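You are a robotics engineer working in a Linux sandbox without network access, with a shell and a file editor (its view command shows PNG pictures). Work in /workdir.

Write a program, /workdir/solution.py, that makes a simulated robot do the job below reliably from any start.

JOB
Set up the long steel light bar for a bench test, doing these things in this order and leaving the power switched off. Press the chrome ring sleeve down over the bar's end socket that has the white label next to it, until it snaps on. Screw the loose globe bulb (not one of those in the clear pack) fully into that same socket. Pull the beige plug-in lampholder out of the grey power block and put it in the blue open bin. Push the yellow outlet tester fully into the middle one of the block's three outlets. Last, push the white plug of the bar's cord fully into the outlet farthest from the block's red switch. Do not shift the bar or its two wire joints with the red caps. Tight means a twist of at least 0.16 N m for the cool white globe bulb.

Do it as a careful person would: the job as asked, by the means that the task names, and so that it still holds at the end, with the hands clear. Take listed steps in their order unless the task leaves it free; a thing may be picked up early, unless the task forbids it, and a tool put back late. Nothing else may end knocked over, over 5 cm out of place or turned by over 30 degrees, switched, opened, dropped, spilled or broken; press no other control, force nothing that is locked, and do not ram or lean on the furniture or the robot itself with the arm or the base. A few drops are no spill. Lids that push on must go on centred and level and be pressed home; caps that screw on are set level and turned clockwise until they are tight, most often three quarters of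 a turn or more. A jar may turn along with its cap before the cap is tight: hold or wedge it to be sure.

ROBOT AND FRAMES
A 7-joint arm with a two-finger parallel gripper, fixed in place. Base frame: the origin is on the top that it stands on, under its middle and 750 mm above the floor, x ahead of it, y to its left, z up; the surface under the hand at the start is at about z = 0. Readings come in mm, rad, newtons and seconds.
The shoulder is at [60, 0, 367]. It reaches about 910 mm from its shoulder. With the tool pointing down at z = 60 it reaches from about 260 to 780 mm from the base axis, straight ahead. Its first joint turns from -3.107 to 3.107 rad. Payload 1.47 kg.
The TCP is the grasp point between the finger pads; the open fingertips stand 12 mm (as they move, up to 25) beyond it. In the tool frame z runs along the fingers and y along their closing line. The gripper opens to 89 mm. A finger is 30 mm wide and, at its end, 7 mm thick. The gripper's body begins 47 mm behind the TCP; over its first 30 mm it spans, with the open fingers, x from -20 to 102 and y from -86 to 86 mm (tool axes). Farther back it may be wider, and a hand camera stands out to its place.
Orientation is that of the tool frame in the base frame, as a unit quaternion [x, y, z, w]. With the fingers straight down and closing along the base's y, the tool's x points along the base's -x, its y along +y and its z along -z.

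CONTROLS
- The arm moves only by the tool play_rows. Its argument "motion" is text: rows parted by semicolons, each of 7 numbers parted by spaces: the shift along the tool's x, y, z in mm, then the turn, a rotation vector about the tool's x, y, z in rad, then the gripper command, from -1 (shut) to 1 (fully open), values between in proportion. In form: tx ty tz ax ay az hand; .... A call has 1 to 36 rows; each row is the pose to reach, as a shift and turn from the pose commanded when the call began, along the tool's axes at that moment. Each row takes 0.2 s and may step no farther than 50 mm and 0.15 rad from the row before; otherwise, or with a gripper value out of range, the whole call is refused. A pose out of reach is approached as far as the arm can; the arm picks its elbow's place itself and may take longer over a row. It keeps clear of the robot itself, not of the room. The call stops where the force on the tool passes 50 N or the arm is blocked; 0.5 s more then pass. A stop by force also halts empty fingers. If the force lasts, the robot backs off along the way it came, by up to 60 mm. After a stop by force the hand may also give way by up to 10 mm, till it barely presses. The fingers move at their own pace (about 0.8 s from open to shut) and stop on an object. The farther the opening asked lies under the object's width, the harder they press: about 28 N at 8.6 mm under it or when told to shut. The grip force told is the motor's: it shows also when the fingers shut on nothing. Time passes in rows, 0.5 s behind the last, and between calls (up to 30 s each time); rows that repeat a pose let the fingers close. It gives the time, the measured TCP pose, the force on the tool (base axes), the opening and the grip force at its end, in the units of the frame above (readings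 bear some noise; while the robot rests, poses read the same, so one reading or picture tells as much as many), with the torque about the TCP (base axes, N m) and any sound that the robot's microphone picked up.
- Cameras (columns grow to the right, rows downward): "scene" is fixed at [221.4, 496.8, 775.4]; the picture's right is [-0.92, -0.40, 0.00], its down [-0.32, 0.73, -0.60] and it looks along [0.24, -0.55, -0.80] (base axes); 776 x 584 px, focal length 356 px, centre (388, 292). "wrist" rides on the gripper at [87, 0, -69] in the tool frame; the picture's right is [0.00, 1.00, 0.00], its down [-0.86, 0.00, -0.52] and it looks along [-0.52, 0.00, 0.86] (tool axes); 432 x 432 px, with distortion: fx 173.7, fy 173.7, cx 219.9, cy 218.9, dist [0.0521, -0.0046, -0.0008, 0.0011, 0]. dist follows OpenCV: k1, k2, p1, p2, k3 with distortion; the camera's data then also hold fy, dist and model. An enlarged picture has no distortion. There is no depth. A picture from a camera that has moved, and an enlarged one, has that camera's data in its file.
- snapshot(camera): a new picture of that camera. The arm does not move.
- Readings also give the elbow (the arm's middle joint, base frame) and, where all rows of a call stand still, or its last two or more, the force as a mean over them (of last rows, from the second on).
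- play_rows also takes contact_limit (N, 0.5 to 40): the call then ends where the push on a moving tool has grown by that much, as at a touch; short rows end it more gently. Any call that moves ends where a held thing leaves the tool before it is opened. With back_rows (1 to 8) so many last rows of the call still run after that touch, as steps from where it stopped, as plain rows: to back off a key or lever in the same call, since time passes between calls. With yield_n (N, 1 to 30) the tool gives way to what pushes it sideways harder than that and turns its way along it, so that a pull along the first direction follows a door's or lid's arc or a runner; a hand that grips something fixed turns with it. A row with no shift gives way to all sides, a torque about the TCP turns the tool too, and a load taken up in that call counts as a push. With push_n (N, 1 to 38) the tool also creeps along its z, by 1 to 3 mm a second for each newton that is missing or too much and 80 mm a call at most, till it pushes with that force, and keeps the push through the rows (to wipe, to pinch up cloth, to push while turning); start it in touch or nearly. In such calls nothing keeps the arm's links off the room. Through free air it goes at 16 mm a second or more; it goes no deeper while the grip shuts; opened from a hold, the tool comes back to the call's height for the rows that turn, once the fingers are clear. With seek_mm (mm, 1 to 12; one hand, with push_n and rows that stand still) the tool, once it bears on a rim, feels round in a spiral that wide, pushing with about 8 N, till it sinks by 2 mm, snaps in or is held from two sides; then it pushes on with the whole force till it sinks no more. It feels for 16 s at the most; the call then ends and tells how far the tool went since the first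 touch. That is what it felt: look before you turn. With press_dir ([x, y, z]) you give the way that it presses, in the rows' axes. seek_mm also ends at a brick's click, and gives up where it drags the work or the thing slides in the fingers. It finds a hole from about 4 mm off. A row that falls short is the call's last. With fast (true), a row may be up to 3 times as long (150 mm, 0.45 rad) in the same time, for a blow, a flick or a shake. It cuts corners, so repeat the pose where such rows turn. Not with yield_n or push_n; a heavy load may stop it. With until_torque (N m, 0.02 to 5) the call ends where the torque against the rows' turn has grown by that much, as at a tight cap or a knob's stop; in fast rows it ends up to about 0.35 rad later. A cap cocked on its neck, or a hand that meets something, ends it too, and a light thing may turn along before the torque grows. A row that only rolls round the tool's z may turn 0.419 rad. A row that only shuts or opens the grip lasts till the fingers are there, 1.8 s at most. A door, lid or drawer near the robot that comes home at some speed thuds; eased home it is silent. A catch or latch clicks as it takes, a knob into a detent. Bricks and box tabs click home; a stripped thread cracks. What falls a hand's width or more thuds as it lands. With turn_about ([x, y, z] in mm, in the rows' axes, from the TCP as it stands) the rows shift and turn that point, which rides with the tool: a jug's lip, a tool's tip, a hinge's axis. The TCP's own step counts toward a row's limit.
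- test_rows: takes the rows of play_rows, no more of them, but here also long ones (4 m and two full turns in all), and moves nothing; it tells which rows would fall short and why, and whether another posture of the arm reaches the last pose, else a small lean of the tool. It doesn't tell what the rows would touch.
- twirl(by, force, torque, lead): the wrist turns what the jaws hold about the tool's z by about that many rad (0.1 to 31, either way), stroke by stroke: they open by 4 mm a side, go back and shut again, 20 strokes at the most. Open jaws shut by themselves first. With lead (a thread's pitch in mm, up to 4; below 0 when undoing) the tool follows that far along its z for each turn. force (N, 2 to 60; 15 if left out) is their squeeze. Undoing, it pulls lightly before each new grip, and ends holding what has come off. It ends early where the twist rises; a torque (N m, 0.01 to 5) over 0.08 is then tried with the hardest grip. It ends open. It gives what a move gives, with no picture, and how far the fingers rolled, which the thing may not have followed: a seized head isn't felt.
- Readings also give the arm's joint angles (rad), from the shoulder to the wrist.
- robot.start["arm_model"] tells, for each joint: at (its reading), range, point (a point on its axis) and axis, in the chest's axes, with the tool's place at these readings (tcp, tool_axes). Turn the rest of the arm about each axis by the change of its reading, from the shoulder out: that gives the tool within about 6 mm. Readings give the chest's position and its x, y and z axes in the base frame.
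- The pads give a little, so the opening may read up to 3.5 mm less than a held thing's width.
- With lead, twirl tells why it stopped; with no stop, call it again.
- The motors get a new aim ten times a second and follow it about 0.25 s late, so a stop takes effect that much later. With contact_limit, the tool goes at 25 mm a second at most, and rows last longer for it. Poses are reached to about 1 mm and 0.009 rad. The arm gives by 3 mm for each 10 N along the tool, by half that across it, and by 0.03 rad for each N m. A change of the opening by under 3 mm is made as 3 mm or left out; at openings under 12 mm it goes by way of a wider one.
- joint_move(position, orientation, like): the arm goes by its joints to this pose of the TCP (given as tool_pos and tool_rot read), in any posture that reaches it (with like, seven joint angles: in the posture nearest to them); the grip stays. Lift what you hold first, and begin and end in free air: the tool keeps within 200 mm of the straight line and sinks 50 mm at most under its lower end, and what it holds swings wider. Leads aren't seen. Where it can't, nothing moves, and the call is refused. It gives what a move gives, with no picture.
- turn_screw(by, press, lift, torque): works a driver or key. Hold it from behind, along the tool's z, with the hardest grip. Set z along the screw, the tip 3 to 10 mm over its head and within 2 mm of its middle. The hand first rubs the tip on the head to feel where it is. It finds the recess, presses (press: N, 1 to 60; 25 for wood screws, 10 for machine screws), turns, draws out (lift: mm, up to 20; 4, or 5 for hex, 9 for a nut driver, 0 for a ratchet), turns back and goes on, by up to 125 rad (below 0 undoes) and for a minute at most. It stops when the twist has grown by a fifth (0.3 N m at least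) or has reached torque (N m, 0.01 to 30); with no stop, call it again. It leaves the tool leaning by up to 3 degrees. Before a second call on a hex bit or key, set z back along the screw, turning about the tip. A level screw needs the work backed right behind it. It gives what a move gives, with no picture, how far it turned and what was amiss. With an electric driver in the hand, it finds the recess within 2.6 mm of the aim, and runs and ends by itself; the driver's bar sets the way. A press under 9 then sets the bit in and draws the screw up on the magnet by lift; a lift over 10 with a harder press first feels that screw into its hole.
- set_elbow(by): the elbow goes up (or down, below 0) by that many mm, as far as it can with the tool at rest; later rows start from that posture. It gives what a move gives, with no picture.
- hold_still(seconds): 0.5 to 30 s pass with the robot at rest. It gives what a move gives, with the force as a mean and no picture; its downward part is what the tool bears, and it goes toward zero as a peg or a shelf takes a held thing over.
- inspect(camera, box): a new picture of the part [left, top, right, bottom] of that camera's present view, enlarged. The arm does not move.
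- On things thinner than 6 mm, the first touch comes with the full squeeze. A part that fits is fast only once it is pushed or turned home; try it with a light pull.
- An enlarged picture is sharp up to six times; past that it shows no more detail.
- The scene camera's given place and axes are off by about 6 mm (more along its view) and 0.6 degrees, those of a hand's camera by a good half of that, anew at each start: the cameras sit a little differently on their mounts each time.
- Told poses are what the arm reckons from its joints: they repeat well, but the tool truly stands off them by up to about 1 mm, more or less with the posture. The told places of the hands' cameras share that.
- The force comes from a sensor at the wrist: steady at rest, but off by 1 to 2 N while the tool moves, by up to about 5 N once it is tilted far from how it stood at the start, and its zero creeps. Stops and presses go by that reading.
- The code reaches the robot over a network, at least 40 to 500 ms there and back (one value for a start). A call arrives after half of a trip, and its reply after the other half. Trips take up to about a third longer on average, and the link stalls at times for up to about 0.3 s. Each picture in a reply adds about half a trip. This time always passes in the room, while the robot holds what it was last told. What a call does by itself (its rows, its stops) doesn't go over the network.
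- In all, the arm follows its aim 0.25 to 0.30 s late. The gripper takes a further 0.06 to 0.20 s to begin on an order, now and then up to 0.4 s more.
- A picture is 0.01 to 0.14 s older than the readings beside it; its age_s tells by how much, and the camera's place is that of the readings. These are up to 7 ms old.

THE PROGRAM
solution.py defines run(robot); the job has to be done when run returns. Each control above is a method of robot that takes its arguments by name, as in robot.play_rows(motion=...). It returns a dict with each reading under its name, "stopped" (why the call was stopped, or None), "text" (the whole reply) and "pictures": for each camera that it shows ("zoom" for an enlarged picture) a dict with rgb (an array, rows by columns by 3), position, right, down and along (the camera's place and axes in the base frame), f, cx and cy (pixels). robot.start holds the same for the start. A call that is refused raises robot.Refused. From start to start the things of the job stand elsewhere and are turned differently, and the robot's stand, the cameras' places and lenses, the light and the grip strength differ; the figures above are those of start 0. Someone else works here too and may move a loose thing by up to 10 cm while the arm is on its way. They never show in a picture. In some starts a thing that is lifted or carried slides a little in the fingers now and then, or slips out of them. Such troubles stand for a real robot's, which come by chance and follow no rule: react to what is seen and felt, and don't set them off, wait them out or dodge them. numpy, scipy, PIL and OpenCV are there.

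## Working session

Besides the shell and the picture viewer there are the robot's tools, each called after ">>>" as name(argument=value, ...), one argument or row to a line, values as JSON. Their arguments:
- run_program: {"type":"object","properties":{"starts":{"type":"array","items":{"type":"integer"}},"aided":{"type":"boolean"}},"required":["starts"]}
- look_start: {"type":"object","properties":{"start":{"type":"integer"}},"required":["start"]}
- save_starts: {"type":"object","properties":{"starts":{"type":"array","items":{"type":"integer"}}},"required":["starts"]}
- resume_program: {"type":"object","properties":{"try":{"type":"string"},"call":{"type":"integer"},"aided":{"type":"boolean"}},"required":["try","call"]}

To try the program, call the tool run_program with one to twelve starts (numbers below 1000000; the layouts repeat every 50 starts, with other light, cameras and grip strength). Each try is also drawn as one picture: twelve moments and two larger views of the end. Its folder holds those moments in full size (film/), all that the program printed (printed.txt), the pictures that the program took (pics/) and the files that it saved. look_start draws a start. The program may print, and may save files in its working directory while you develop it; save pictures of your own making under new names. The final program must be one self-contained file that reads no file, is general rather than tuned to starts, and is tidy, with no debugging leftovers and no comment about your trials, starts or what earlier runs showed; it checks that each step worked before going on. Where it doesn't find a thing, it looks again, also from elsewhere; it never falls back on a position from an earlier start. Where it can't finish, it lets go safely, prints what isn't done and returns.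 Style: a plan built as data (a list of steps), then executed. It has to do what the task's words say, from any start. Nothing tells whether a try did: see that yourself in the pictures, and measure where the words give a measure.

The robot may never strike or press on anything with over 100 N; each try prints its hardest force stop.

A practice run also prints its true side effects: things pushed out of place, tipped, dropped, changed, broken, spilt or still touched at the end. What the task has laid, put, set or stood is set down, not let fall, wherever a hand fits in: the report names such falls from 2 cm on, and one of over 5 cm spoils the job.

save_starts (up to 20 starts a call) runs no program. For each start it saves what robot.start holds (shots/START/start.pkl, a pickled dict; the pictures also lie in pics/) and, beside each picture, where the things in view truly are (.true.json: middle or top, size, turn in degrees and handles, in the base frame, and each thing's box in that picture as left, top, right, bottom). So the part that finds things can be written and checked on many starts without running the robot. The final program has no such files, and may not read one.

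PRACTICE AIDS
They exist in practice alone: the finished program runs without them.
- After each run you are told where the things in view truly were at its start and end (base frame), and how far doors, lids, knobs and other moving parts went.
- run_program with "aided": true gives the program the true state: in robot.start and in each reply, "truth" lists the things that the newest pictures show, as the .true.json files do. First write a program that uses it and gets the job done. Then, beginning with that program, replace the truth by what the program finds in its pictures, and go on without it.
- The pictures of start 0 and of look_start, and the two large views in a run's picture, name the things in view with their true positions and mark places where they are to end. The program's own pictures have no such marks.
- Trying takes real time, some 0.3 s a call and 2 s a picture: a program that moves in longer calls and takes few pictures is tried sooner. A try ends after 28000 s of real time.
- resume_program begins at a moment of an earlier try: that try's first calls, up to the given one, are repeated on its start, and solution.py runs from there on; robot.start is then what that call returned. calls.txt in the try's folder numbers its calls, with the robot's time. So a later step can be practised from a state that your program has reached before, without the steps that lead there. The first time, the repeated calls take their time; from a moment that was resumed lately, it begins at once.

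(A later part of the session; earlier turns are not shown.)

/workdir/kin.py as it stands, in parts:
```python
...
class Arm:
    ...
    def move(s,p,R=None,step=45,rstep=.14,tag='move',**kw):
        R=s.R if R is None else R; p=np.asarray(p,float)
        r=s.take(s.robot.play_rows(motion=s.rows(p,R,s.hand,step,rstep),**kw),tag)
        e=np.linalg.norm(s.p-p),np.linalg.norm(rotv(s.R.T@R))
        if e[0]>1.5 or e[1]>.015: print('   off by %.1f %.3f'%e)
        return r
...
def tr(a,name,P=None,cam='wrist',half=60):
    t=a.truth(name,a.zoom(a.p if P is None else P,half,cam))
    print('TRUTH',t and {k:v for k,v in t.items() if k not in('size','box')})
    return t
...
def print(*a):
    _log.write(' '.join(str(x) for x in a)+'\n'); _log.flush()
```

>>> run_program(
  starts=[0],
  aided=true,
)

```text
start 0: the program ran to its end; ended at 60 s after 46 calls; force stops 0; side effects: sleeve is still touched; picture: runs/013_start0/film.png
truly, at the start (base frame, mm): fourth lampholder middle [279.0, 203.0, 17.0], turned to 0.0 degrees (shut -2.0, open 2.0); plug-in lampholder middle [240.0, -295.0, 53.0], turned -90.0 degrees; parts bin top [442.0, -271.0, 4.0], turned -6.0 degrees; outlet tester middle [328.0, -91.0, 14.0], turned -107.0 degrees; middle bench outlet middle [240.0, -245.0, 31.0], turned -90.0 degrees; extension cord plug middle [71.0, 320.0, 8.0], turned -91.0 degrees; left bench outlet middle [240.0, -195.0, 31.0], turned -90.0 degrees; test button middle [250.0, -334.0, 42.0], slid to -0.0 (shut 0.0, open 3.0); battery cap middle [325.0, -177.0, 10.0], turned 99.0 degrees; voltage pen middle [335.0, -250.0, 9.0], turned 99.0 degrees; reset button middle [230.0, -334.0, 42.0], slid to -0.0 (shut 0.0, open 3.0); parts bin middle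 [442.0, -271.0, 38.0], turned -6.0 degrees; power block switch middle [240.0, -392.0, 44.0], turned to -12.0 degrees (shut -12.0, open 12.0); dimmer knob middle [240.0, -463.0, 47.0], turned to 135.0 degrees (shut -135.0, open 135.0); cool white globe bulb middle [440.0, 50.0, 50.0], turned -90.0 degrees; cross screwdriver middle [345.0, -475.0, 15.0], turned -84.0 degrees
truly, at the end (base frame, mm): fourth lampholder middle [279.0, 203.0, 17.0], turned to -0.0 degrees (shut -2.0, open 2.0); plug-in lampholder middle [240.0, -295.0, 53.0], turned -90.0 degrees; parts bin top [442.0, -271.0, 4.0], turned -6.0 degrees; outlet tester middle [328.0, -91.0, 14.0], turned -107.0 degrees; middle bench outlet middle [240.0, -245.0, 31.0], turned -90.0 degrees; extension cord plug middle [71.0, 320.0, 8.0], turned -91.0 degrees; left bench outlet middle [240.0, -195.0, 31.0], turned -90.0 degrees; chrome socket sleeve middle [279.0, 203.0, 65.0], turned -95.0 degrees; mounting crossbar middle [375.0, 209.0, 1.0], turned -111.0 degrees; extension cord middle [169.0, 252.0, 5.0]; split cord end middle [188.0, 288.0, 2.0], turned -90.0 degrees; third lampholder middle [264.0, 347.0, 17.0], turned to -0.0 degrees (shut -2.0, open 2.0); black lead middle [251.0, 362.0, 34.0]; white lead middle [244.0, 366.0, 30.0]; neutral cord tail middle [181.0, 335.0, 3.0]; live cord tail middle [197.0, 351.0, 3.0]
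truly, parts that move: fourth lampholder turns from -2 (shut) to 2 (open) degrees: 0 at the start, 0 to 0 on the way, -0 at the end; test button slides from 0 (shut) to 3 (open) mm: -0 at the start, -0 to -0 on the way, -0 at the end; reset button slides from 0 (shut) to 3 (open) mm: -0 at the start, -0 to -0 on the way, -0 at the end; power block switch turns from -12 (shut) to 12 (open) degrees: -12 at the start, -12 to -12 on the way, -12 at the end; dimmer knob turns from -135 (shut) to 135 (open) degrees: 135 at the start, 135 to 135 on the way, 135 at the end; third lampholder turns from -2 (shut) to 2 (open) degrees: 0 at the start, 0 to 0 on the way, -0 at the end
```

```bash
cd /workdir; tail -n +10 $(ls -d runs/* | tail -1)/log.txt | grep -E 'TRUTH|still|steps|stopped|grip'| cut -c1-150
```

```text
move t 16.3 [279.5 203.6  55.4] F [-0.4, 0.4, 0.9] M [-0.07, -0.04, 0.0] w 49.5 27.8 q [ 0.74  0.24  0.    2.83 -0.01  0.07  0.23] ["stopped in row 12
still t 18.9 [279.5 203.6  55.4] F [-0.2, 0.2, 0.2] M [-0.03, -0.02, 0.0] w 49.5 27.6 q [ 0.74  0.24  0.    2.83 -0.01  0.07  0.23] ['mean force: [-0.
TRUTH {'name': 'chrome socket sleeve', 'centre': [279.0, 204.0, 34.0], 'yaw': -90.0, 'tilt': 0, 'foot_top_z': [23.0, 45.0]}
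grip t 20.1 [279.5 203.6  55.8] F [0.0, 0.1, -0.2] M [-0.02, 0.02, 0.01] w 49.5 17.3 q [ 0.74  0.24  0.    2.83 -0.01  0.07  0.23] ['mean force: [-0.2
grip t 21.4 [279.5 203.6  55.7] F [-0.2, 0.1, 0.1] M [-0.01, -0.03, 0.01] w 53.4 0.1 q [ 0.74  0.24  0.    2.83 -0.01  0.07  0.23] ['mean force: [-0.1
TRUTH {'name': 'chrome socket sleeve', 'centre': [279.0, 203.0, 17.0], 'yaw': -90.0, 'tilt': 7, 'foot_top_z': [1.0, 32.0]}
grip t 22.9 [279.5 203.6  55.7] F [0.0, 0.0, 0.2] M [0.0, 0.02, 0.01] w 61.6 0.1 q [ 0.74  0.24  0.    2.83 -0.01  0.07  0.23] ['mean force: [-0.16, -
grip t 25.2 [278.8 202.8  37.1] F [0.1, 0.3, 0.1] M [-0.04, 0.02, 0.01] w 49.5 27.9 q [ 0.75  0.34 -0.    2.81 -0.01 -0.01  0.23] ['mean force: [0.11,
TRUTH {'name': 'chrome socket sleeve', 'centre': [279.0, 203.0, 64.0], 'yaw': -92.0, 'tilt': 2, 'foot_top_z': [52.0, 77.0]}
move t 32.4 [279.5 203.3  54.9] F [-0.5, 0.3, 0.9] M [-0.03, -0.05, 0.02] w 49.5 27.3 q [ 0.74  0.25  0.    2.83 -0.01  0.07  0.23] ["stopped in row 1
still t 34.9 [279.1 203.2  56. ] F [0.1, 0.4, -0.4] M [-0.06, 0.02, 0.02] w 49.5 27.3 q [ 0.74  0.24  0.    2.83 -0.01  0.07  0.23] ['mean force: [0.2
TRUTH {'name': 'chrome socket sleeve', 'centre': [280.0, 203.0, 36.0], 'yaw': -92.0, 'tilt': 2, 'foot_top_z': [24.0, 48.0]}
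grip t 36.7 [279.1 203.2  56. ] F [0.2, 0.4, -0.2] M [-0.06, 0.03, 0.02] w 52.3 0.0 q [ 0.74  0.24  0.    2.83 -0.01  0.07  0.23] ['mean force: [0.25,
grip t 37.8 [279.1 203.2  56. ] F [-0.1, 0.5, -0.1] M [-0.07, -0.01, 0.01] w 52.3 0.1 q [ 0.74  0.24  0.    2.83 -0.01  0.07  0.23] ['mean force: [0.2
TRUTH {'name': 'chrome socket sleeve', 'centre': [279.0, 204.0, 17.0], 'yaw': -90.0, 'tilt': 8, 'foot_top_z': [1.0, 32.0]}
grip t 39.3 [279.1 203.2  56. ] F [0.3, 0.5, -0.3] M [-0.08, 0.05, 0.01] w 61.6 0.1 q [ 0.74  0.24  0.    2.83 -0.01  0.07  0.23] ['mean force: [0.23,
grip t 42.2 [279.2 202.8  37.4] F [-0.1, -0.2, -0.1] M [0.01, 0.0, 0.01] w 49.5 27.1 q [ 0.74  0.33 -0.    2.81 -0.01 -0.    0.23] ['mean force: [-0.0
TRUTH {'name': 'chrome socket sleeve', 'centre': [279.0, 203.0, 64.0], 'yaw': -92.0, 'tilt': 1, 'foot_top_z': [52.0, 76.0]}
move t 49.2 [279.3 203.3  55. ] F [-0.3, 0.3, 0.9] M [-0.05, -0.07, 0.0] w 49.1 27.0 q [ 0.74  0.25  0.    2.83 -0.02  0.07  0.24] ["stopped in row 17
still t 51.7 [279.1 203.3  57.9] F [0.1, 0.1, -0.3] M [-0.01, 0.02, 0.0] w 49.1 27.5 q [ 0.74  0.23  0.    2.83 -0.02  0.08  0.24] ['mean force: [0.02
TRUTH {'name': 'chrome socket sleeve', 'centre': [279.0, 203.0, 37.0], 'yaw': -92.0, 'tilt': 1, 'foot_top_z': [25.0, 49.0]}
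grip t 53.2 [279.1 203.3  57.9] F [0.0, 0.2, -0.4] M [-0.02, 0.0, 0.0] w 60.5 0.0 q [ 0.74  0.23  0.    2.83 -0.02  0.08  0.24] ['mean force: [0.03, 0
grip t 54.4 [279.1 203.3  57.9] F [-0.1, 0.2, -0.4] M [-0.02, -0.01, 0.0] w 54.2 0.0 q [ 0.74  0.23  0.    2.83 -0.02  0.08  0.24] ['mean force: [0.01
TRUTH {'name': 'chrome socket sleeve', 'centre': [280.0, 203.0, 17.0], 'yaw': -93.0, 'tilt': 7, 'foot_top_z': [1.0, 32.0]}
grip t 55.9 [279.1 203.3  57.8] F [-0.1, 0.0, -0.3] M [0.0, -0.01, 0.0] w 62.4 0.1 q [ 0.74  0.23  0.    2.83 -0.02  0.08  0.24] ['mean force: [0.01, 
grip t 58.9 [278.9 202.7  36.8] F [-0.6, 0.2, 0.2] M [-0.01, -0.06, 0.01] w 49.1 28.6 q [ 0.74  0.34 -0.    2.81 -0.02 -0.01  0.24] ['mean force: [-0.
TRUTH {'name': 'chrome socket sleeve', 'centre': [279.0, 203.0, 65.0], 'yaw': -95.0, 'tilt': 1, 'foot_top_z': [53.0, 77.0]}
```

```bash
cd /workdir; ls; cat kin.py; cat vis.py; cat mont.py
```

```text
base.py
kin.py
mont.py
pics
runs
shots
solution.py
start0
tab.py
tab2.py
v
vis.py
import numpy as np, cv2, pickle
from scipy.spatial.transform import Rotation as Rot
np.set_printoptions(precision=2,suppress=True,linewidth=200)
UP=np.array([0,0,1.])
def unit(v):
    v=np.asarray(v,float); return v/np.linalg.norm(v)
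def frame(z,x):
    z=unit(z); x=unit(np.asarray(x,float)-z*np.dot(x,z))
    return np.column_stack([x,np.cross(z,x),z])
def hdir(a): return np.array([np.cos(a),np.sin(a),0.])
def rotm(w): return cv2.Rodrigues(np.asarray(w,float))[0]
def rotv(R): return Rot.from_matrix(R).as_rotvec()
class Kin:
    def __init__(s,start):
        m=start['arm_model']; o=np.array(start['chest position'],float)
        s.q0=np.array(m['at']); s.lo,s.hi=np.array(m['range']).T
        s.pt=np.array(m['point'])+o; s.ax=np.array([unit(a) for a in m['axis']])
        s.tcp=np.array(m['tcp'])+o; s.R0=np.array(m['tool_axes']).T
    def fk(s,q):
        R=np.eye(3); t=np.zeros(3); P=np.empty((7,3)); A=np.empty((7,3))
        for i in range(7):
            P[i]=R@s.pt[i]+t; A[i]=R@s.ax[i]
            R=R@rotm(s.ax[i]*(q[i]-s.q0[i])); t=P[i]-R@s.pt[i]
        return R@s.tcp+t,R@s.R0,P,A
    def ik(s,p,R,q,pull=True):
        q=np.array(q,float)
        for it in range(60):
            p1,R1,P,A=s.fk(q)
            e=np.r_[(p-p1)/300,cv2.Rodrigues(R@R1.T)[0].ravel()]
            J=np.vstack([np.cross(A,p1-P).T/300,A.T])
            Ji=J.T@np.linalg.inv(J@J.T+1e-3*np.eye(6))
            dq=Ji@e
            if pull and it<40:
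                g=-0.3*np.array([0,0,q[2],0,0,0,0])-0.6*(np.maximum(q-(s.hi-.35),0)+np.minimum(q-(s.lo+.35),0))
                dq+=g-Ji@(J@g)
            if np.abs(dq).max()<2e-3 and np.abs(e).max()<2e-3: return q
            q=np.clip(q+dq*min(1,.5/np.abs(dq).max()),s.lo+.03,s.hi-.03)
        return q if np.abs(e).max()<2e-3 else None
    def postures(s,p,R):
        w=p-247*R[:,2]-s.pt[0]; az=np.arctan2(w[1],w[0]); out=[]
        for j5,j6 in ((0,1.2),(1.3,1),(-1.3,1),(2.8,.5),(-2.8,.5)):
            q=np.array([az,0,0,2.1,j5,j6,0])
            R1=s.fk(q)[1]; x=R1.T@R[:,0]; j7=np.arctan2(x[1],x[0])
            for j in (j7,j7-np.sign(j7)*2*np.pi)[:1+(abs(j7)>2)]:
                q[6]=np.clip(j,-2.9,2.9)
                r=s.ik(p,R,q)
                if r is not None and not any(np.abs(r-o).max()<.2 for o in out): out.append(r)
        return out
    def cost(s,q):
        m=np.minimum(q-s.lo,s.hi-q)
        return (np.maximum(.5-m,0)**2).sum()*12+.5*q[2]**2+.1*q[4]**2+.1*q[6]**2
def tip(w):
    y=35.465-(88.9-w)/2
    return 12+np.sqrt(55**2-y*y)-42.04
class Arm:
    def __init__(s,robot):
        s.robot=robot; s.kin=Kin(robot.start); s.take(robot.start); s.hand=1.0 if s.r['gripper_width']>85 else -1
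    def take(s,r,tag=None):
        s.r=r; s.p=np.array(r['tool_pos'],float); s.R=Rot.from_quat(r['tool_rot']).as_matrix(); s.q=np.array(r['joint angles'])
        if tag:
            known=('time','tool_','contact_force','moment','gripper_w','finger_f','joint angles','elbow','joints allow','chest','truth')
            extra=[l for l in r['text'].split('\n') if not l.startswith(known)]
            print(tag,'t',r['time'],s.p,'F',r['contact_force'],'M',r['moment'],'w',r['gripper_width'],r['finger_force'],'q',s.q,extra or '')
        return r
    def rows(s,p,R,hand,step=45,rstep=0.14):
        d=s.R.T@(np.asarray(p)-s.p); w=rotv(s.R.T@R)
        n=int(max(1,np.ceil(np.linalg.norm(d)/step),np.ceil(np.linalg.norm(w)/rstep)))
        return '; '.join(' '.join('%.4f'%v for v in [*(d*k/n),*(w*k/n),hand]) for k in range(1,n+1))
    def move(s,p,R=None,step=45,rstep=.14,tag='move',**kw):
        R=s.R if R is None else R; p=np.asarray(p,float)
        r=s.take(s.robot.play_rows(motion=s.rows(p,R,s.hand,step,rstep),**kw),tag)
        e=np.linalg.norm(s.p-p),np.linalg.norm(rotv(s.R.T@R))
        if e[0]>1.5 or e[1]>.015: print('   off by %.1f %.3f'%e)
        return r
    def grip(s,w):
        s.hand=float(np.clip(w/44.45-1,-1,1))
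        return s.take(s.robot.play_rows(motion='0 0 0 0 0 0 %.4f; 0 0 0 0 0 0 %.4f'%(s.hand,s.hand)),'grip')
    def push(s,n,rows=5,**kw):
        if 'press_dir' in kw: kw['press_dir']=[float(v) for v in s.R.T@kw['press_dir']]
        return s.take(s.robot.play_rows(motion=';'.join(['0 0 0 0 0 0 %.4f'%s.hand]*rows),push_n=n,**kw),'push%d'%n)
    def goto(s,p,R):
        p=np.asarray(p,float)
        qs=sorted(s.kin.postures(p,R),key=lambda q:s.kin.cost(q)+.05*((q-s.q)**2).sum())
        for q in qs:
            try:
                r=s.take(s.robot.joint_move(position=p.tolist(),orientation=Rot.from_matrix(R).as_quat().tolist(),like=q.tolist()),'goto')
                print('   wanted',p,q,'rot err %.4f'%np.linalg.norm(rotv(s.R.T@R))); return r
            except s.robot.Refused as e: print('refused',q,e)
        raise RuntimeError('no way')
    def zoom(s,P,half,cam='wrist'):
        if cam=='wrist':
            d=s.R.T@(np.asarray(P)-s.p)-[87,0,-69]; z=d@[-.518,0,.855]
            x,y=d[1]/z,(d@[-.855,0,-.518])/z; g=1+.0521*(x*x+y*y)
            u,v=220+173.7*x*g,219+173.7*y*g; W=H=432
        else:
            c=s.robot.start['pictures']['scene']; d=np.asarray(P)-c['position']; W,H=776,584
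            u=c['cx']+c['f']*(d@c['right'])/(d@c['along']); v=c['cy']+c['f']*(d@c['down'])/(d@c['along'])
        u=np.clip(u,half,W-half); v=np.clip(v,half,H-half)
        return s.robot.inspect(camera=cam,box=[int(u-half),int(v-half),int(u+half),int(v+half)])
    def truth(s,name,r=None):
        for t in (r or s.r)['truth']:
            if t['name']==name and 'centre' in t: return t
def T(t,az):
    t=np.radians(t);h=hdir(np.radians(az));return frame(-UP*np.cos(t)+h*np.sin(t),h*np.cos(t)+UP*np.sin(t))
def steps(a,d,n,stop,v=None):
    s=''
    for k in range(n):
        w=a.R.T@(np.array([0,0,-1.]) if v is None else v)*d
        r=a.take(a.robot.play_rows(motion='%f %f %f 0 0 0 %f'%(*w,a.hand)))
        s+='%.1f/%.0f%s '%(a.p[2],r['contact_force'][2],''.join(l for l in r['text'].split('\n') if 'sound' in l or 'stopped' in l or 'heard' in l))
        if abs(r['contact_force'][2])>stop and r['contact_force'][2]*d>0 or r['stopped']: break
    print('steps',s)
def tr(a,name,P=None,cam='wrist',half=60):
    t=a.truth(name,a.zoom(a.p if P is None else P,half,cam))
    print('TRUTH',t and {k:v for k,v in t.items() if k not in('size','box')})
    return t
_log=open('log.txt','w')
def print(*a):
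    _log.write(' '.join(str(x) for x in a)+'\n'); _log.flush()
import numpy as np, cv2, pickle
def proj(c,P):
    d=np.asarray(P,float)-c['position']
    z=d@c['along']; z=np.where(z>1,z,np.nan)
    x=(d@c['right'])/z; y=(d@c['down'])/z
    if 'dist' in c:
        k1,k2,p1,p2,k3=c['dist']; r=x*x+y*y; g=1+k1*r+k2*r*r
        g=np.where(r<4,g,np.nan)
        x,y=x*g+2*p1*x*y+p2*(r+2*x*x),y*g+p1*(r+2*y*y)+2*p2*x*y
    return np.stack([c['cx']+c['f']*x,c['cy']+c['f']*y],-1)
def ortho(c,x0,x1,y0,y1,z,res,grid=0):
    # image: up = +x, left = +y
    xs=np.arange(x1,x0,-res); ys=np.arange(y1,y0,-res)
    X,Y=np.meshgrid(xs,ys,indexing='ij')
    uv=np.nan_to_num(proj(c,np.stack([X,Y,np.full_like(X,z,dtype=float)],-1).astype(float)),nan=-9).astype(np.float32)
    im=cv2.remap(c['rgb'],uv[...,0]-.5,uv[...,1]-.5,cv2.INTER_CUBIC)
    im=np.ascontiguousarray(im[...,::-1])
    if grid:
        ov=im.copy()
        for x in np.arange(np.ceil(x0/grid)*grid,x1,grid):
            r=int(round((x1-x)/res)); cv2.line(ov,(0,r),(im.shape[1],r),(0,255,0),1); cv2.putText(im,'%d'%x,(0,r),0,.4,(0,255,255));cv2.putText(ov,'%d'%x,(0,r),0,.4,(0,255,255))
        for y in np.arange(np.ceil(y0/grid)*grid,y1,grid):
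            r=int(round((y1-y)/res)); cv2.line(ov,(r,0),(r,im.shape[0]),(0,255,0),1); cv2.putText(im,'%d'%y,(r,10),0,.4,(0,255,255));cv2.putText(ov,'%d'%y,(r,10),0,.4,(0,255,255))
        im=cv2.addWeighted(im,.75,ov,.25,0)
    return im
def gam(im,g=.6): return (255*(im/255.)**g).astype(np.uint8)
def ray(c,u,v):
    d=c['along']+c['right']*(u-c['cx'])/c['f']+c['down']*(v-c['cy'])/c['f']; return d/np.linalg.norm(d)
def tri(obs):
    A=np.zeros((3,3));b=np.zeros(3)
    for c,u,v in obs:
        d=ray(c,u,v);M=np.eye(3)-np.outer(d,d);A+=M;b+=M@c['position']
    return np.linalg.solve(A,b)
def onz(c,u,v,z):
    d=ray(c,u,v);return c['position']+d*(z-c['position'][2])/d[2]
import sys,cv2,numpy as np
def mont(files,out,cols=3,w=None):
    ims=[cv2.imread(f) for f in files]
    if w: ims=[cv2.resize(i,(w,int(i.shape[0]*w/i.shape[1])),interpolation=cv2.INTER_AREA if w<i.shape[1] else cv2.INTER_CUBIC) for i in ims]
    H=max(i.shape[0] for i in ims);W=max(i.shape[1] for i in ims)
    rows=(len(ims)+cols-1)//cols
    M=np.zeros((rows*H,cols*W,3),np.uint8)
    for k,i in enumerate(ims):
        M[k//cols*H:k//cols*H+i.shape[0],k%cols*W:k%cols*W+i.shape[1]]=i
    cv2.imwrite(out,M)
if __name__=='__main__':
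    mont(sys.argv[4:],sys.argv[1],int(sys.argv[2]),int(sys.argv[3]) or None)
```

View /workdir/start0/pics/000_scene.png

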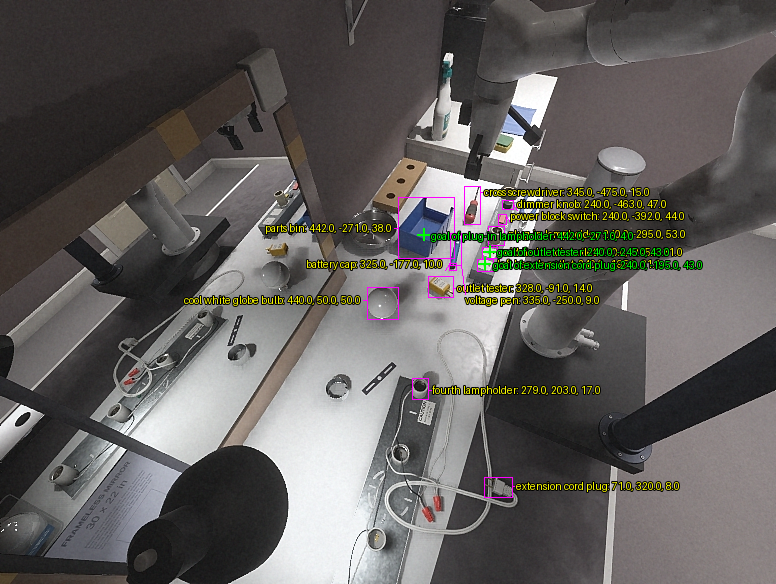

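View /workdir/start0/pics/000_wrist.png

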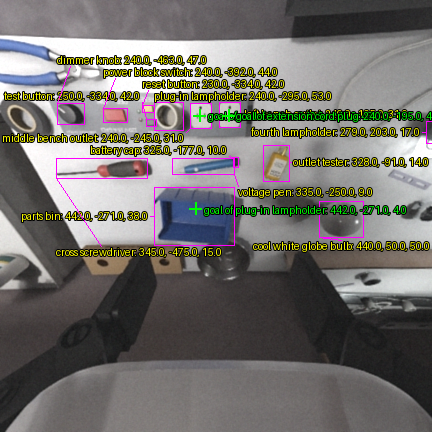

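```bash
cd /workdir; sed -n '/^def print/,$p' solution.py; ls runs; cat runs/013_start0/log.txt | cut -c1-260 | head -60; cat runs/013_start0/calls.txt | head -20
```

```text
def print(*a):
    _log.write(' '.join(str(x) for x in a)+'\n'); _log.flush()
def run(robot):
    a=Arm(robot); out={}
    o=np.array(a.truth('middle bench outlet')['centre'])-[240,-245,31]
    S=np.array([279,203,0.])+o; 
    R=T(0,30); N='chrome socket sleeve'
    a.goto(o+[447.5,277,150],R)
    a.grip(70)
    a.move(o+[447.5,277,32])
    a.grip(0)
    a.move(o+[447.5,277,120])
    a.goto(S+[0,0,110],R)
    a.move(S+[0,0,80])
    for back,w in ((0.5,46),(1.5,52),(3,60)):
        a.move(S+[0,0,a.p[2]-15],step=5)
        a.move(S+[0,0,45],step=1,contact_limit=1.5)
        a.move(a.p+[0,0,back]); a.take(robot.hold_still(seconds=1),'still'); tr(a,N)
        a.grip(w); a.grip(54); t=tr(a,N)
        if t['centre'][2]>25:
            a.move(S+[0,0,75],step=5); a.grip(42); a.move(S+[0,0,70],step=3); steps(a,1,22,42); tr(a,N); return
        a.grip(62); a.move(S+[0,0,37]); a.grip(0); a.move(S+[0,0,85]); tr(a,N)
002_start1
004_start0
005_start14
006_start0
007_start0
008_start0
009_start0
010_start0
010_start1
010_start8
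011_start0
012_start100
012_start3
012_start5
012_start50
012_start51
013_start0
goto t 3.4 [447.4 277.6 149.9] F [-0.1, 0.2, -0.2] M [-0.03, 0.01, 0.01] w 88.9 0.0 q [ 0.61  0.3   0.01  2.22 -0.01  0.62  0.1 ] 
   wanted [447.5 277.  150. ] [ 0.62  0.31 -0.    2.22  0.    0.62  0.1 ] rot err 0.0047
grip t 4.8 [447.2 277.1 149.5] F [-0.1, 0.2, -0.1] M [-0.03, 0.0, 0.02] w 69.8 0.0 q [ 0.61  0.3   0.02  2.22 -0.01  0.62  0.1 ] ['mean force: [0.02, 0.26, -0.1]']
move t 6.2 [447.6 276.2  32.5] F [0.1, 0.3, 0.1] M [-0.03, 0.02, 0.01] w 69.8 0.0 q [ 0.6   0.62  0.01  2.18 -0.02  0.34  0.11] 
grip t 8.2 [447.7 276.3  32.8] F [0.0, 0.1, -0.1] M [-0.02, 0.01, 0.0] w 49.5 28.1 q [ 0.6   0.61  0.01  2.18 -0.02  0.34  0.11] ['mean force: [0.02, 0.2, 0.0]']
move t 9.4 [447.6 278.  119.5] F [-0.3, 0.2, -0.4] M [-0.04, -0.03, 0.0] w 49.5 27.8 q [ 0.6   0.38  0.02  2.22 -0.02  0.54  0.11] 
goto t 11.0 [278.6 202.6 110.2] F [0.1, 0.1, -0.4] M [-0.01, 0.03, 0.01] w 49.5 27.4 q [ 0.66 -0.02  0.09  2.86  0.01  0.3   0.22] 
   wanted [279. 203. 110.] [ 0.75 -0.02 -0.    2.86 -0.    0.3   0.22] rot err 0.0051
move t 11.8 [278.8 202.6  79.3] F [-0.2, 0.3, -0.4] M [-0.06, -0.01, 0.01] w 49.5 27.9 q [ 0.66  0.13  0.07  2.85 -0.06  0.17  0.26] 
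move t 13.3 [280.  203.9  65.1] F [-0.4, 0.2, 0.2] M [-0.04, -0.05, 0.01] w 49.5 27.8 q [ 0.74  0.2   0.    2.83 -0.    0.11  0.23] 
   off by 1.6 0.002
move t 16.3 [279.5 203.6  55.4] F [-0.4, 0.4, 0.9] M [-0.07, -0.04, 0.0] w 49.5 27.8 q [ 0.74  0.24  0.    2.83 -0.01  0.07  0.23] ["stopped in row 12: the force on the tool changed by as much as was asked; the commanded pose now lies on the row's line, as far
   off by 10.4 0.002
move t 17.2 [279.5 203.6  55.4] F [-0.4, 0.0, 0.5] M [-0.01, -0.05, 0.0] w 49.5 27.6 q [ 0.74  0.24  0.    2.83 -0.01  0.07  0.23] 
still t 18.9 [279.5 203.6  55.4] F [-0.2, 0.2, 0.2] M [-0.03, -0.02, 0.0] w 49.5 27.6 q [ 0.74  0.24  0.    2.83 -0.01  0.07  0.23] ['mean force: [-0.37, 0.19, 0.2]']
TRUTH {'name': 'chrome socket sleeve', 'centre': [279.0, 204.0, 34.0], 'yaw': -90.0, 'tilt': 0, 'foot_top_z': [23.0, 45.0]}
grip t 20.1 [279.5 203.6  55.8] F [0.0, 0.1, -0.2] M [-0.02, 0.02, 0.01] w 49.5 17.3 q [ 0.74  0.24  0.    2.83 -0.01  0.07  0.23] ['mean force: [-0.26, 0.07, 0.05]']
grip t 21.4 [279.5 203.6  55.7] F [-0.2, 0.1, 0.1] M [-0.01, -0.03, 0.01] w 53.4 0.1 q [ 0.74  0.24  0.    2.83 -0.01  0.07  0.23] ['mean force: [-0.17, -0.02, 0.02]']
TRUTH {'name': 'chrome socket sleeve', 'centre': [279.0, 203.0, 17.0], 'yaw': -90.0, 'tilt': 7, 'foot_top_z': [1.0, 32.0]}
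grip t 22.9 [279.5 203.6  55.7] F [0.0, 0.0, 0.2] M [0.0, 0.02, 0.01] w 61.6 0.1 q [ 0.74  0.24  0.    2.83 -0.01  0.07  0.23] ['mean force: [-0.16, -0.03, 0.06]']
move t 23.8 [278.8 203.2  36.9] F [-0.3, 0.5, 0.0] M [-0.07, -0.02, 0.0] w 61.6 0.2 q [ 0.75  0.34  0.    2.81 -0.01 -0.    0.23] 
grip t 25.2 [278.8 202.8  37.1] F [0.1, 0.3, 0.1] M [-0.04, 0.02, 0.01] w 49.5 27.9 q [ 0.75  0.34 -0.    2.81 -0.01 -0.01  0.23] ['mean force: [0.11, 0.14, 0.25]']
move t 26.5 [278.3 202.7  84.8] F [-0.4, 0.5, -0.8] M [-0.07, -0.05, 0.02] w 49.5 27.1 q [ 0.74  0.1   0.01  2.85 -0.    0.19  0.23] 
TRUTH {'name': 'chrome socket sleeve', 'centre': [279.0, 203.0, 64.0], 'yaw': -92.0, 'tilt': 2, 'foot_top_z': [52.0, 77.0]}
move t 28.1 [279.6 203.5  70. ] F [-0.5, -0.1, -0.4] M [0.01, -0.06, 0.01] w 49.5 27.2 q [ 0.74  0.17  0.    2.84 -0.01  0.13  0.23] 
move t 32.4 [279.5 203.3  54.9] F [-0.5, 0.3, 0.9] M [-0.03, -0.05, 0.02] w 49.5 27.3 q [ 0.74  0.25  0.    2.83 -0.01  0.07  0.23] ["stopped in row 18: the force on the tool changed by as much as was asked; the commanded pose now lies on the row's line, as fa
   off by 9.9 0.000
move t 33.3 [279.1 203.2  56.1] F [0.2, 0.5, -0.3] M [-0.09, 0.03, 0.02] w 49.5 27.1 q [ 0.74  0.24  0.    2.83 -0.01  0.07  0.23] 
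still t 34.9 [279.1 203.2  56. ] F [0.1, 0.4, -0.4] M [-0.06, 0.02, 0.02] w 49.5 27.3 q [ 0.74  0.24  0.    2.83 -0.01  0.07  0.23] ['mean force: [0.24, 0.44, -0.33]']
TRUTH {'name': 'chrome socket sleeve', 'centre': [280.0, 203.0, 36.0], 'yaw': -92.0, 'tilt': 2, 'foot_top_z': [24.0, 48.0]}
grip t 36.7 [279.1 203.2  56. ] F [0.2, 0.4, -0.2] M [-0.06, 0.03, 0.02] w 52.3 0.0 q [ 0.74  0.24  0.    2.83 -0.01  0.07  0.23] ['mean force: [0.25, 0.39, -0.25]']
grip t 37.8 [279.1 203.2  56. ] F [-0.1, 0.5, -0.1] M [-0.07, -0.01, 0.01] w 52.3 0.1 q [ 0.74  0.24  0.    2.83 -0.01  0.07  0.23] ['mean force: [0.25, 0.42, -0.21]']
TRUTH {'name': 'chrome socket sleeve', 'centre': [279.0, 204.0, 17.0], 'yaw': -90.0, 'tilt': 8, 'foot_top_z': [1.0, 32.0]}
grip t 39.3 [279.1 203.2  56. ] F [0.3, 0.5, -0.3] M [-0.08, 0.05, 0.01] w 61.6 0.1 q [ 0.74  0.24  0.    2.83 -0.01  0.07  0.23] ['mean force: [0.23, 0.4, -0.2]']
move t 40.2 [279.9 203.1  36.7] F [-0.4, 0.3, -0.2] M [-0.06, -0.04, 0.01] w 61.6 0.0 q [ 0.74  0.34  0.    2.81 -0.01 -0.    0.23] 
grip t 42.2 [279.2 202.8  37.4] F [-0.1, -0.2, -0.1] M [0.01, 0.0, 0.01] w 49.5 27.1 q [ 0.74  0.33 -0.    2.81 -0.01 -0.    0.23] ['mean force: [-0.08, 0.05, -0.1]']
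move t 43.4 [279.1 202.6  84.5] F [-0.5, 0.2, -0.3] M [-0.03, -0.05, 0.0] w 49.1 27.3 q [ 0.74  0.1   0.01  2.85 -0.01  0.19  0.23] 
TRUTH {'name': 'chrome socket sleeve', 'centre': [279.0, 203.0, 64.0], 'yaw': -92.0, 'tilt': 1, 'foot_top_z': [52.0, 76.0]}
move t 45.1 [279.2 203.7  70.6] F [-0.5, 0.2, -0.1] M [-0.01, -0.07, 0.0] w 49.1 27.2 q [ 0.74  0.17  0.01  2.84 -0.01  0.13  0.23] 
move t 49.2 [279.3 203.3  55. ] F [-0.3, 0.3, 0.9] M [-0.05, -0.07, 0.0] w 49.1 27.0 q [ 0.74  0.25  0.    2.83 -0.02  0.07  0.24] ["stopped in row 17: the force on the tool changed by as much as was asked; the commanded pose now lies on the row's line, as far
   off by 10.0 0.000
move t 50.0 [279.1 203.2  58. ] F [0.3, 0.1, -0.4] M [-0.01, 0.05, 0.0] w 49.1 26.9 q [ 0.74  0.23  0.    2.83 -0.02  0.08  0.24] 
still t 51.7 [279.1 203.3  57.9] F [0.1, 0.1, -0.3] M [-0.01, 0.02, 0.0] w 49.1 27.5 q [ 0.74  0.23  0.    2.83 -0.02  0.08  0.24] ['mean force: [0.02, 0.19, -0.52]']
TRUTH {'name': 'chrome socket sleeve', 'centre': [279.0, 203.0, 37.0], 'yaw': -92.0, 'tilt': 1, 'foot_top_z': [25.0, 49.0]}
grip t 53.2 [279.1 203.3  57.9] F [0.0, 0.2, -0.4] M [-0.02, 0.0, 0.0] w 60.5 0.0 q [ 0.74  0.23  0.    2.83 -0.02  0.08  0.24] ['mean force: [0.03, 0.17, -0.4]']
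grip t 54.4 [279.1 203.3  57.9] F [-0.1, 0.2, -0.4] M [-0.02, -0.01, 0.0] w 54.2 0.0 q [ 0.74  0.23  0.    2.83 -0.02  0.08  0.24] ['mean force: [0.01, 0.13, -0.43]']
TRUTH {'name': 'chrome socket sleeve', 'centre': [280.0, 203.0, 17.0], 'yaw': -93.0, 'tilt': 7, 'foot_top_z': [1.0, 32.0]}
grip t 55.9 [279.1 203.3  57.8] F [-0.1, 0.0, -0.3] M [0.0, -0.01, 0.0] w 62.4 0.1 q [ 0.74  0.23  0.    2.83 -0.02  0.08  0.24] ['mean force: [0.01, 0.14, -0.38]']
move t 56.9 [278.6 202.8  36.5] F [-0.3, 0.0, 0.0] M [0.0, -0.02, 0.02] w 62.4 0.0 q [ 0.74  0.34 -0.    2.81 -0.02 -0.01  0.24] 
grip t 58.9 [278.9 202.7  36.8] F [-0.6, 0.2, 0.2] M [-0.01, -0.06, 0.01] w 49.1 28.6 q [ 0.74  0.34 -0.    2.81 -0.02 -0.01  0.24] ['mean force: [-0.46, 0.23, 0.25]']
move t 60.1 [278.7 202.6  85.2] F [-0.1, 0.3, -0.2] M [-0.04, -0.01, -0.01] w 49.1 27.3 q [ 0.73  0.1   0.02  2.85 -0.01  0.19  0.23] 
TRUTH {'name': 'chrome socket sleeve', 'centre': [279.0, 203.0, 65.0], 'yaw': -95.0, 'tilt': 1, 'foot_top_z': [53.0, 77.0]}
1 3.4 s joint_move
2 4.8 s play_rows
3 6.2 s play_rows
4 8.2 s play_rows
5 9.4 s play_rows
6 11.0 s joint_move
7 11.8 s play_rows
8 13.3 s play_rows
9 16.3 s play_rows
10 17.2 s play_rows
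11 18.9 s hold_still
12 19.0 s inspect
13 20.1 s play_rows
14 21.4 s play_rows
15 21.6 s inspect
16 22.9 s play_rows
17 23.8 s play_rows
18 25.2 s play_rows
19 26.5 s play_rows
20 26.6 s inspect
```

```bash
cd /workdir; python3 -c "
import json
d=json.load(open('shots/0/pics/000_scene.true.json'))
for t in d if isinstance(d,list) else d['things']: print(t)
" | cut -c1-420
```

```text
{'name': 'fourth lampholder', 'centre': [279.0, 203.0, 17.0], 'moves': 'turns', 'axis': [0.0, 0.0, 1.0], 'pivot': [279.0, 203.0, 0.0], 'now': 0.0, 'shut_open': [-2.0, 2.0], 'box': [412, 378, 428, 399]}
{'name': 'plug-in lampholder', 'centre': [240.0, -295.0, 53.0], 'size': [35.0, 35.0, 57.0], 'yaw': -90.0, 'tilt': 0, 'foot_top_z': [24.0, 81.0], 'box': [488, 226, 504, 245]}
{'name': 'parts bin', 'top': [442.0, -271.0, 4.0], 'size': [91.0, 151.0], 'yaw': -6.0}
{'name': 'outlet tester', 'centre': [328.0, -91.0, 14.0], 'size': [32.0, 27.0, 72.0], 'yaw': -107.0, 'tilt': 90, 'foot_top_z': [0.0, 27.0], 'box': [428, 276, 453, 297]}
{'name': 'middle bench outlet', 'centre': [240.0, -245.0, 31.0], 'size': [36.0, 36.0, 18.0], 'yaw': -90.0, 'tilt': 0, 'foot_top_z': [22.0, 40.0], 'box': [482, 247, 497, 258]}
{'name': 'extension cord plug', 'centre': [71.0, 320.0, 8.0], 'size': [23.0, 15.0, 50.0], 'yaw': -91.0, 'tilt': 92, 'foot_top_z': [0.0, 16.0], 'box': [484, 477, 512, 497]}
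{'name': 'left bench outlet', 'centre': [240.0, -195.0, 31.0], 'size': [36.0, 36.0, 18.0], 'yaw': -90.0, 'tilt': 0, 'foot_top_z': [22.0, 40.0], 'box': [477, 259, 493, 271]}
{'name': 'test button', 'centre': [250.0, -334.0, 42.0], 'handles': [[250.0, -334.0, 45.0]], 'moves': 'slides', 'axis': [0.0, 0.0, -1.0], 'now': -0.0, 'shut_open': [0.0, 3.0]}
{'name': 'battery cap', 'centre': [325.0, -177.0, 10.0], 'size': [18.0, 18.0, 6.0], 'yaw': 99.0, 'tilt': 90, 'foot_top_z': [0.0, 19.0], 'box': [449, 263, 456, 270]}
{'name': 'voltage pen', 'centre': [335.0, -250.0, 9.0], 'size': [19.0, 18.0, 141.0], 'yaw': 99.0, 'tilt': 90, 'foot_top_z': [0.0, 19.0], 'box': [450, 233, 461, 265]}
{'name': 'reset button', 'centre': [230.0, -334.0, 42.0], 'handles': [[230.0, -334.0, 45.0]], 'moves': 'slides', 'axis': [0.0, 0.0, -1.0], 'now': -0.0, 'shut_open': [0.0, 3.0]}
{'name': 'parts bin', 'centre': [442.0, -271.0, 38.0], 'size': [105.0, 165.0, 75.0], 'yaw': -6.0, 'tilt': 0, 'foot_top_z': [0.0, 75.0], 'handles': [[434.0, -350.0, 37.0]], 'box': [398, 197, 454, 258]}
{'name': 'power block switch', 'centre': [240.0, -392.0, 44.0], 'handles': [[240.0, -402.0, 50.0], [240.0, -380.0, 46.0]], 'moves': 'turns', 'axis': [1.0, 0.0, 0.0], 'pivot': [240.0, -392.0, 42.0], 'now': -12.0, 'shut_open': [-12.0, 12.0], 'box': [498, 214, 506, 224]}
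{'name': 'dimmer knob', 'centre': [240.0, -463.0, 47.0], 'handles': [[240.0, -463.0, 49.0]], 'moves': 'turns', 'axis': [0.0, 0.0, -1.0], 'pivot': [240.0, -463.0, 40.0], 'now': 135.0, 'shut_open': [-135.0, 135.0], 'box': [502, 200, 513, 209]}
{'name': 'cool white globe bulb', 'centre': [440.0, 50.0, 50.0], 'size': [77.0, 77.0, 100.0], 'yaw': -90.0, 'tilt': 0, 'foot_top_z': [0.0, 100.0], 'box': [367, 287, 398, 319]}
{'name': 'cross screwdriver', 'centre': [345.0, -475.0, 15.0], 'size': [204.0, 34.0, 31.0], 'yaw': -84.0, 'tilt': 0, 'foot_top_z': [0.0, 31.0], 'handles': [[339.0, -419.0, 15.0]], 'box': [464, 186, 480, 224]}
```

```bash
cd /workdir; cat kin.py > solution.py; cat >> solution.py <<'EOF'
def run(robot):
    a=Arm(robot); a.hand=-1
    S=np.array([279,203,0.]); N='chrome socket sleeve'
    a.move(S+[0,0,65],step=5)
    a.move(S+[0,0,45],step=1,contact_limit=1.5)
    z0=a.p[2]
    for d,fast in ((6,0),(10,0),(14,0),(14,1)):
        a.move(S+[0,0,a.p[2]+6],step=5)
        p=a.p.copy()
        a.move(S+[0,0,p[2]-6-d],step=45,tag='quick %d'%d,**({'fast':True} if fast else {})); t=tr(a,N)
        a.move(S+[0,0,a.p[2]+12],step=3,tag='up'); t=tr(a,N)
        if t['centre'][2]<33.5: break
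        a.move(S+[0,0,35],step=1,contact_limit=1.5)
        if a.p[2]<44: break
EOF
```

```text
(no output)
```

>>> resume_program(
  try="013_start0",
  call=7,
  aided=true,
)

```text
start 0: the program ran to its end; ended at 34 s after 20 calls; force stops 0; side effects: sleeve is still touched; picture: runs/014_start0/film.png
truly, at the start (base frame, mm): fourth lampholder middle [279.0, 203.0, 17.0], turned to 0.0 degrees (shut -2.0, open 2.0); plug-in lampholder middle [240.0, -295.0, 53.0], turned -90.0 degrees; parts bin top [442.0, -271.0, 4.0], turned -6.0 degrees; outlet tester middle [328.0, -91.0, 14.0], turned -107.0 degrees; middle bench outlet middle [240.0, -245.0, 31.0], turned -90.0 degrees; extension cord plug middle [71.0, 320.0, 8.0], turned -91.0 degrees; left bench outlet middle [240.0, -195.0, 31.0], turned -90.0 degrees; test button middle [250.0, -334.0, 42.0], slid to -0.0 (shut 0.0, open 3.0); battery cap middle [325.0, -177.0, 10.0], turned 99.0 degrees; voltage pen middle [335.0, -250.0, 9.0], turned 99.0 degrees; reset button middle [230.0, -334.0, 42.0], slid to -0.0 (shut 0.0, open 3.0); parts bin middle [442.0, -271.0, 38.0], turned -6.0 degrees; power block switch middle [240.0, -392.0, 44.0], turned to -12.0 degrees (shut -12.0, open 12.0); dimmer knob middle [240.0, -463.0, 47.0], turned to 135.0 degrees (shut -135.0, open 135.0); cool white globe bulb middle [440.0, 50.0, 50.0], turned -90.0 degrees; cross screwdriver middle [345.0, -475.0, 15.0], turned -84.0 degrees
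truly, at the end (base frame, mm): fourth lampholder middle [276.0, 201.0, 21.0], turned to 0.0 degrees (shut -2.0, open 2.0); parts bin top [442.0, -271.0, 4.0], turned -6.0 degrees; outlet tester middle [328.0, -91.0, 14.0], turned -107.0 degrees; extension cord plug middle [71.0, 320.0, 8.0], turned -90.0 degrees; chrome socket sleeve middle [276.0, 201.0, 37.0], turned -94.0 degrees; mounting crossbar middle [375.0, 209.0, 1.0], turned -111.0 degrees; extension cord middle [169.0, 252.0, 6.0]; split cord end middle [188.0, 288.0, 2.0], turned -90.0 degrees; third lampholder middle [262.0, 345.0, 20.0], turned to 0.0 degrees (shut -2.0, open 2.0); black lead middle [248.0, 360.0, 36.0]; white lead middle [243.0, 365.0, 32.0]; neutral cord tail middle [181.0, 335.0, 3.0]; live cord tail middle [197.0, 350.0, 3.0]; vanity light bar middle [255.0, 417.0, 12.0], turned -84.0 degrees; cool white globe bulb middle [440.0, 50.0, 50.0], turned -90.0 degrees; wire nut middle [168.0, 394.0, 7.0], turned -152.0 degrees
truly, parts that move: fourth lampholder turns from -2 (shut) to 2 (open) degrees: 0 at the start, 0 to 0 on the way, 0 at the end; test button slides from 0 (shut) to 3 (open) mm: -0 at the start, -0 to -0 on the way, -0 at the end; reset button slides from 0 (shut) to 3 (open) mm: -0 at the start, -0 to -0 on the way, -0 at the end; power block switch turns from -12 (shut) to 12 (open) degrees: -12 at the start, -12 to -12 on the way, -12 at the end; dimmer knob turns from -135 (shut) to 135 (open) degrees: 135 at the start, 135 to 135 on the way, 135 at the end; third lampholder turns from -2 (shut) to 2 (open) degrees: 0 at the start, 0 to 0 on the way, 0 at the end
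```

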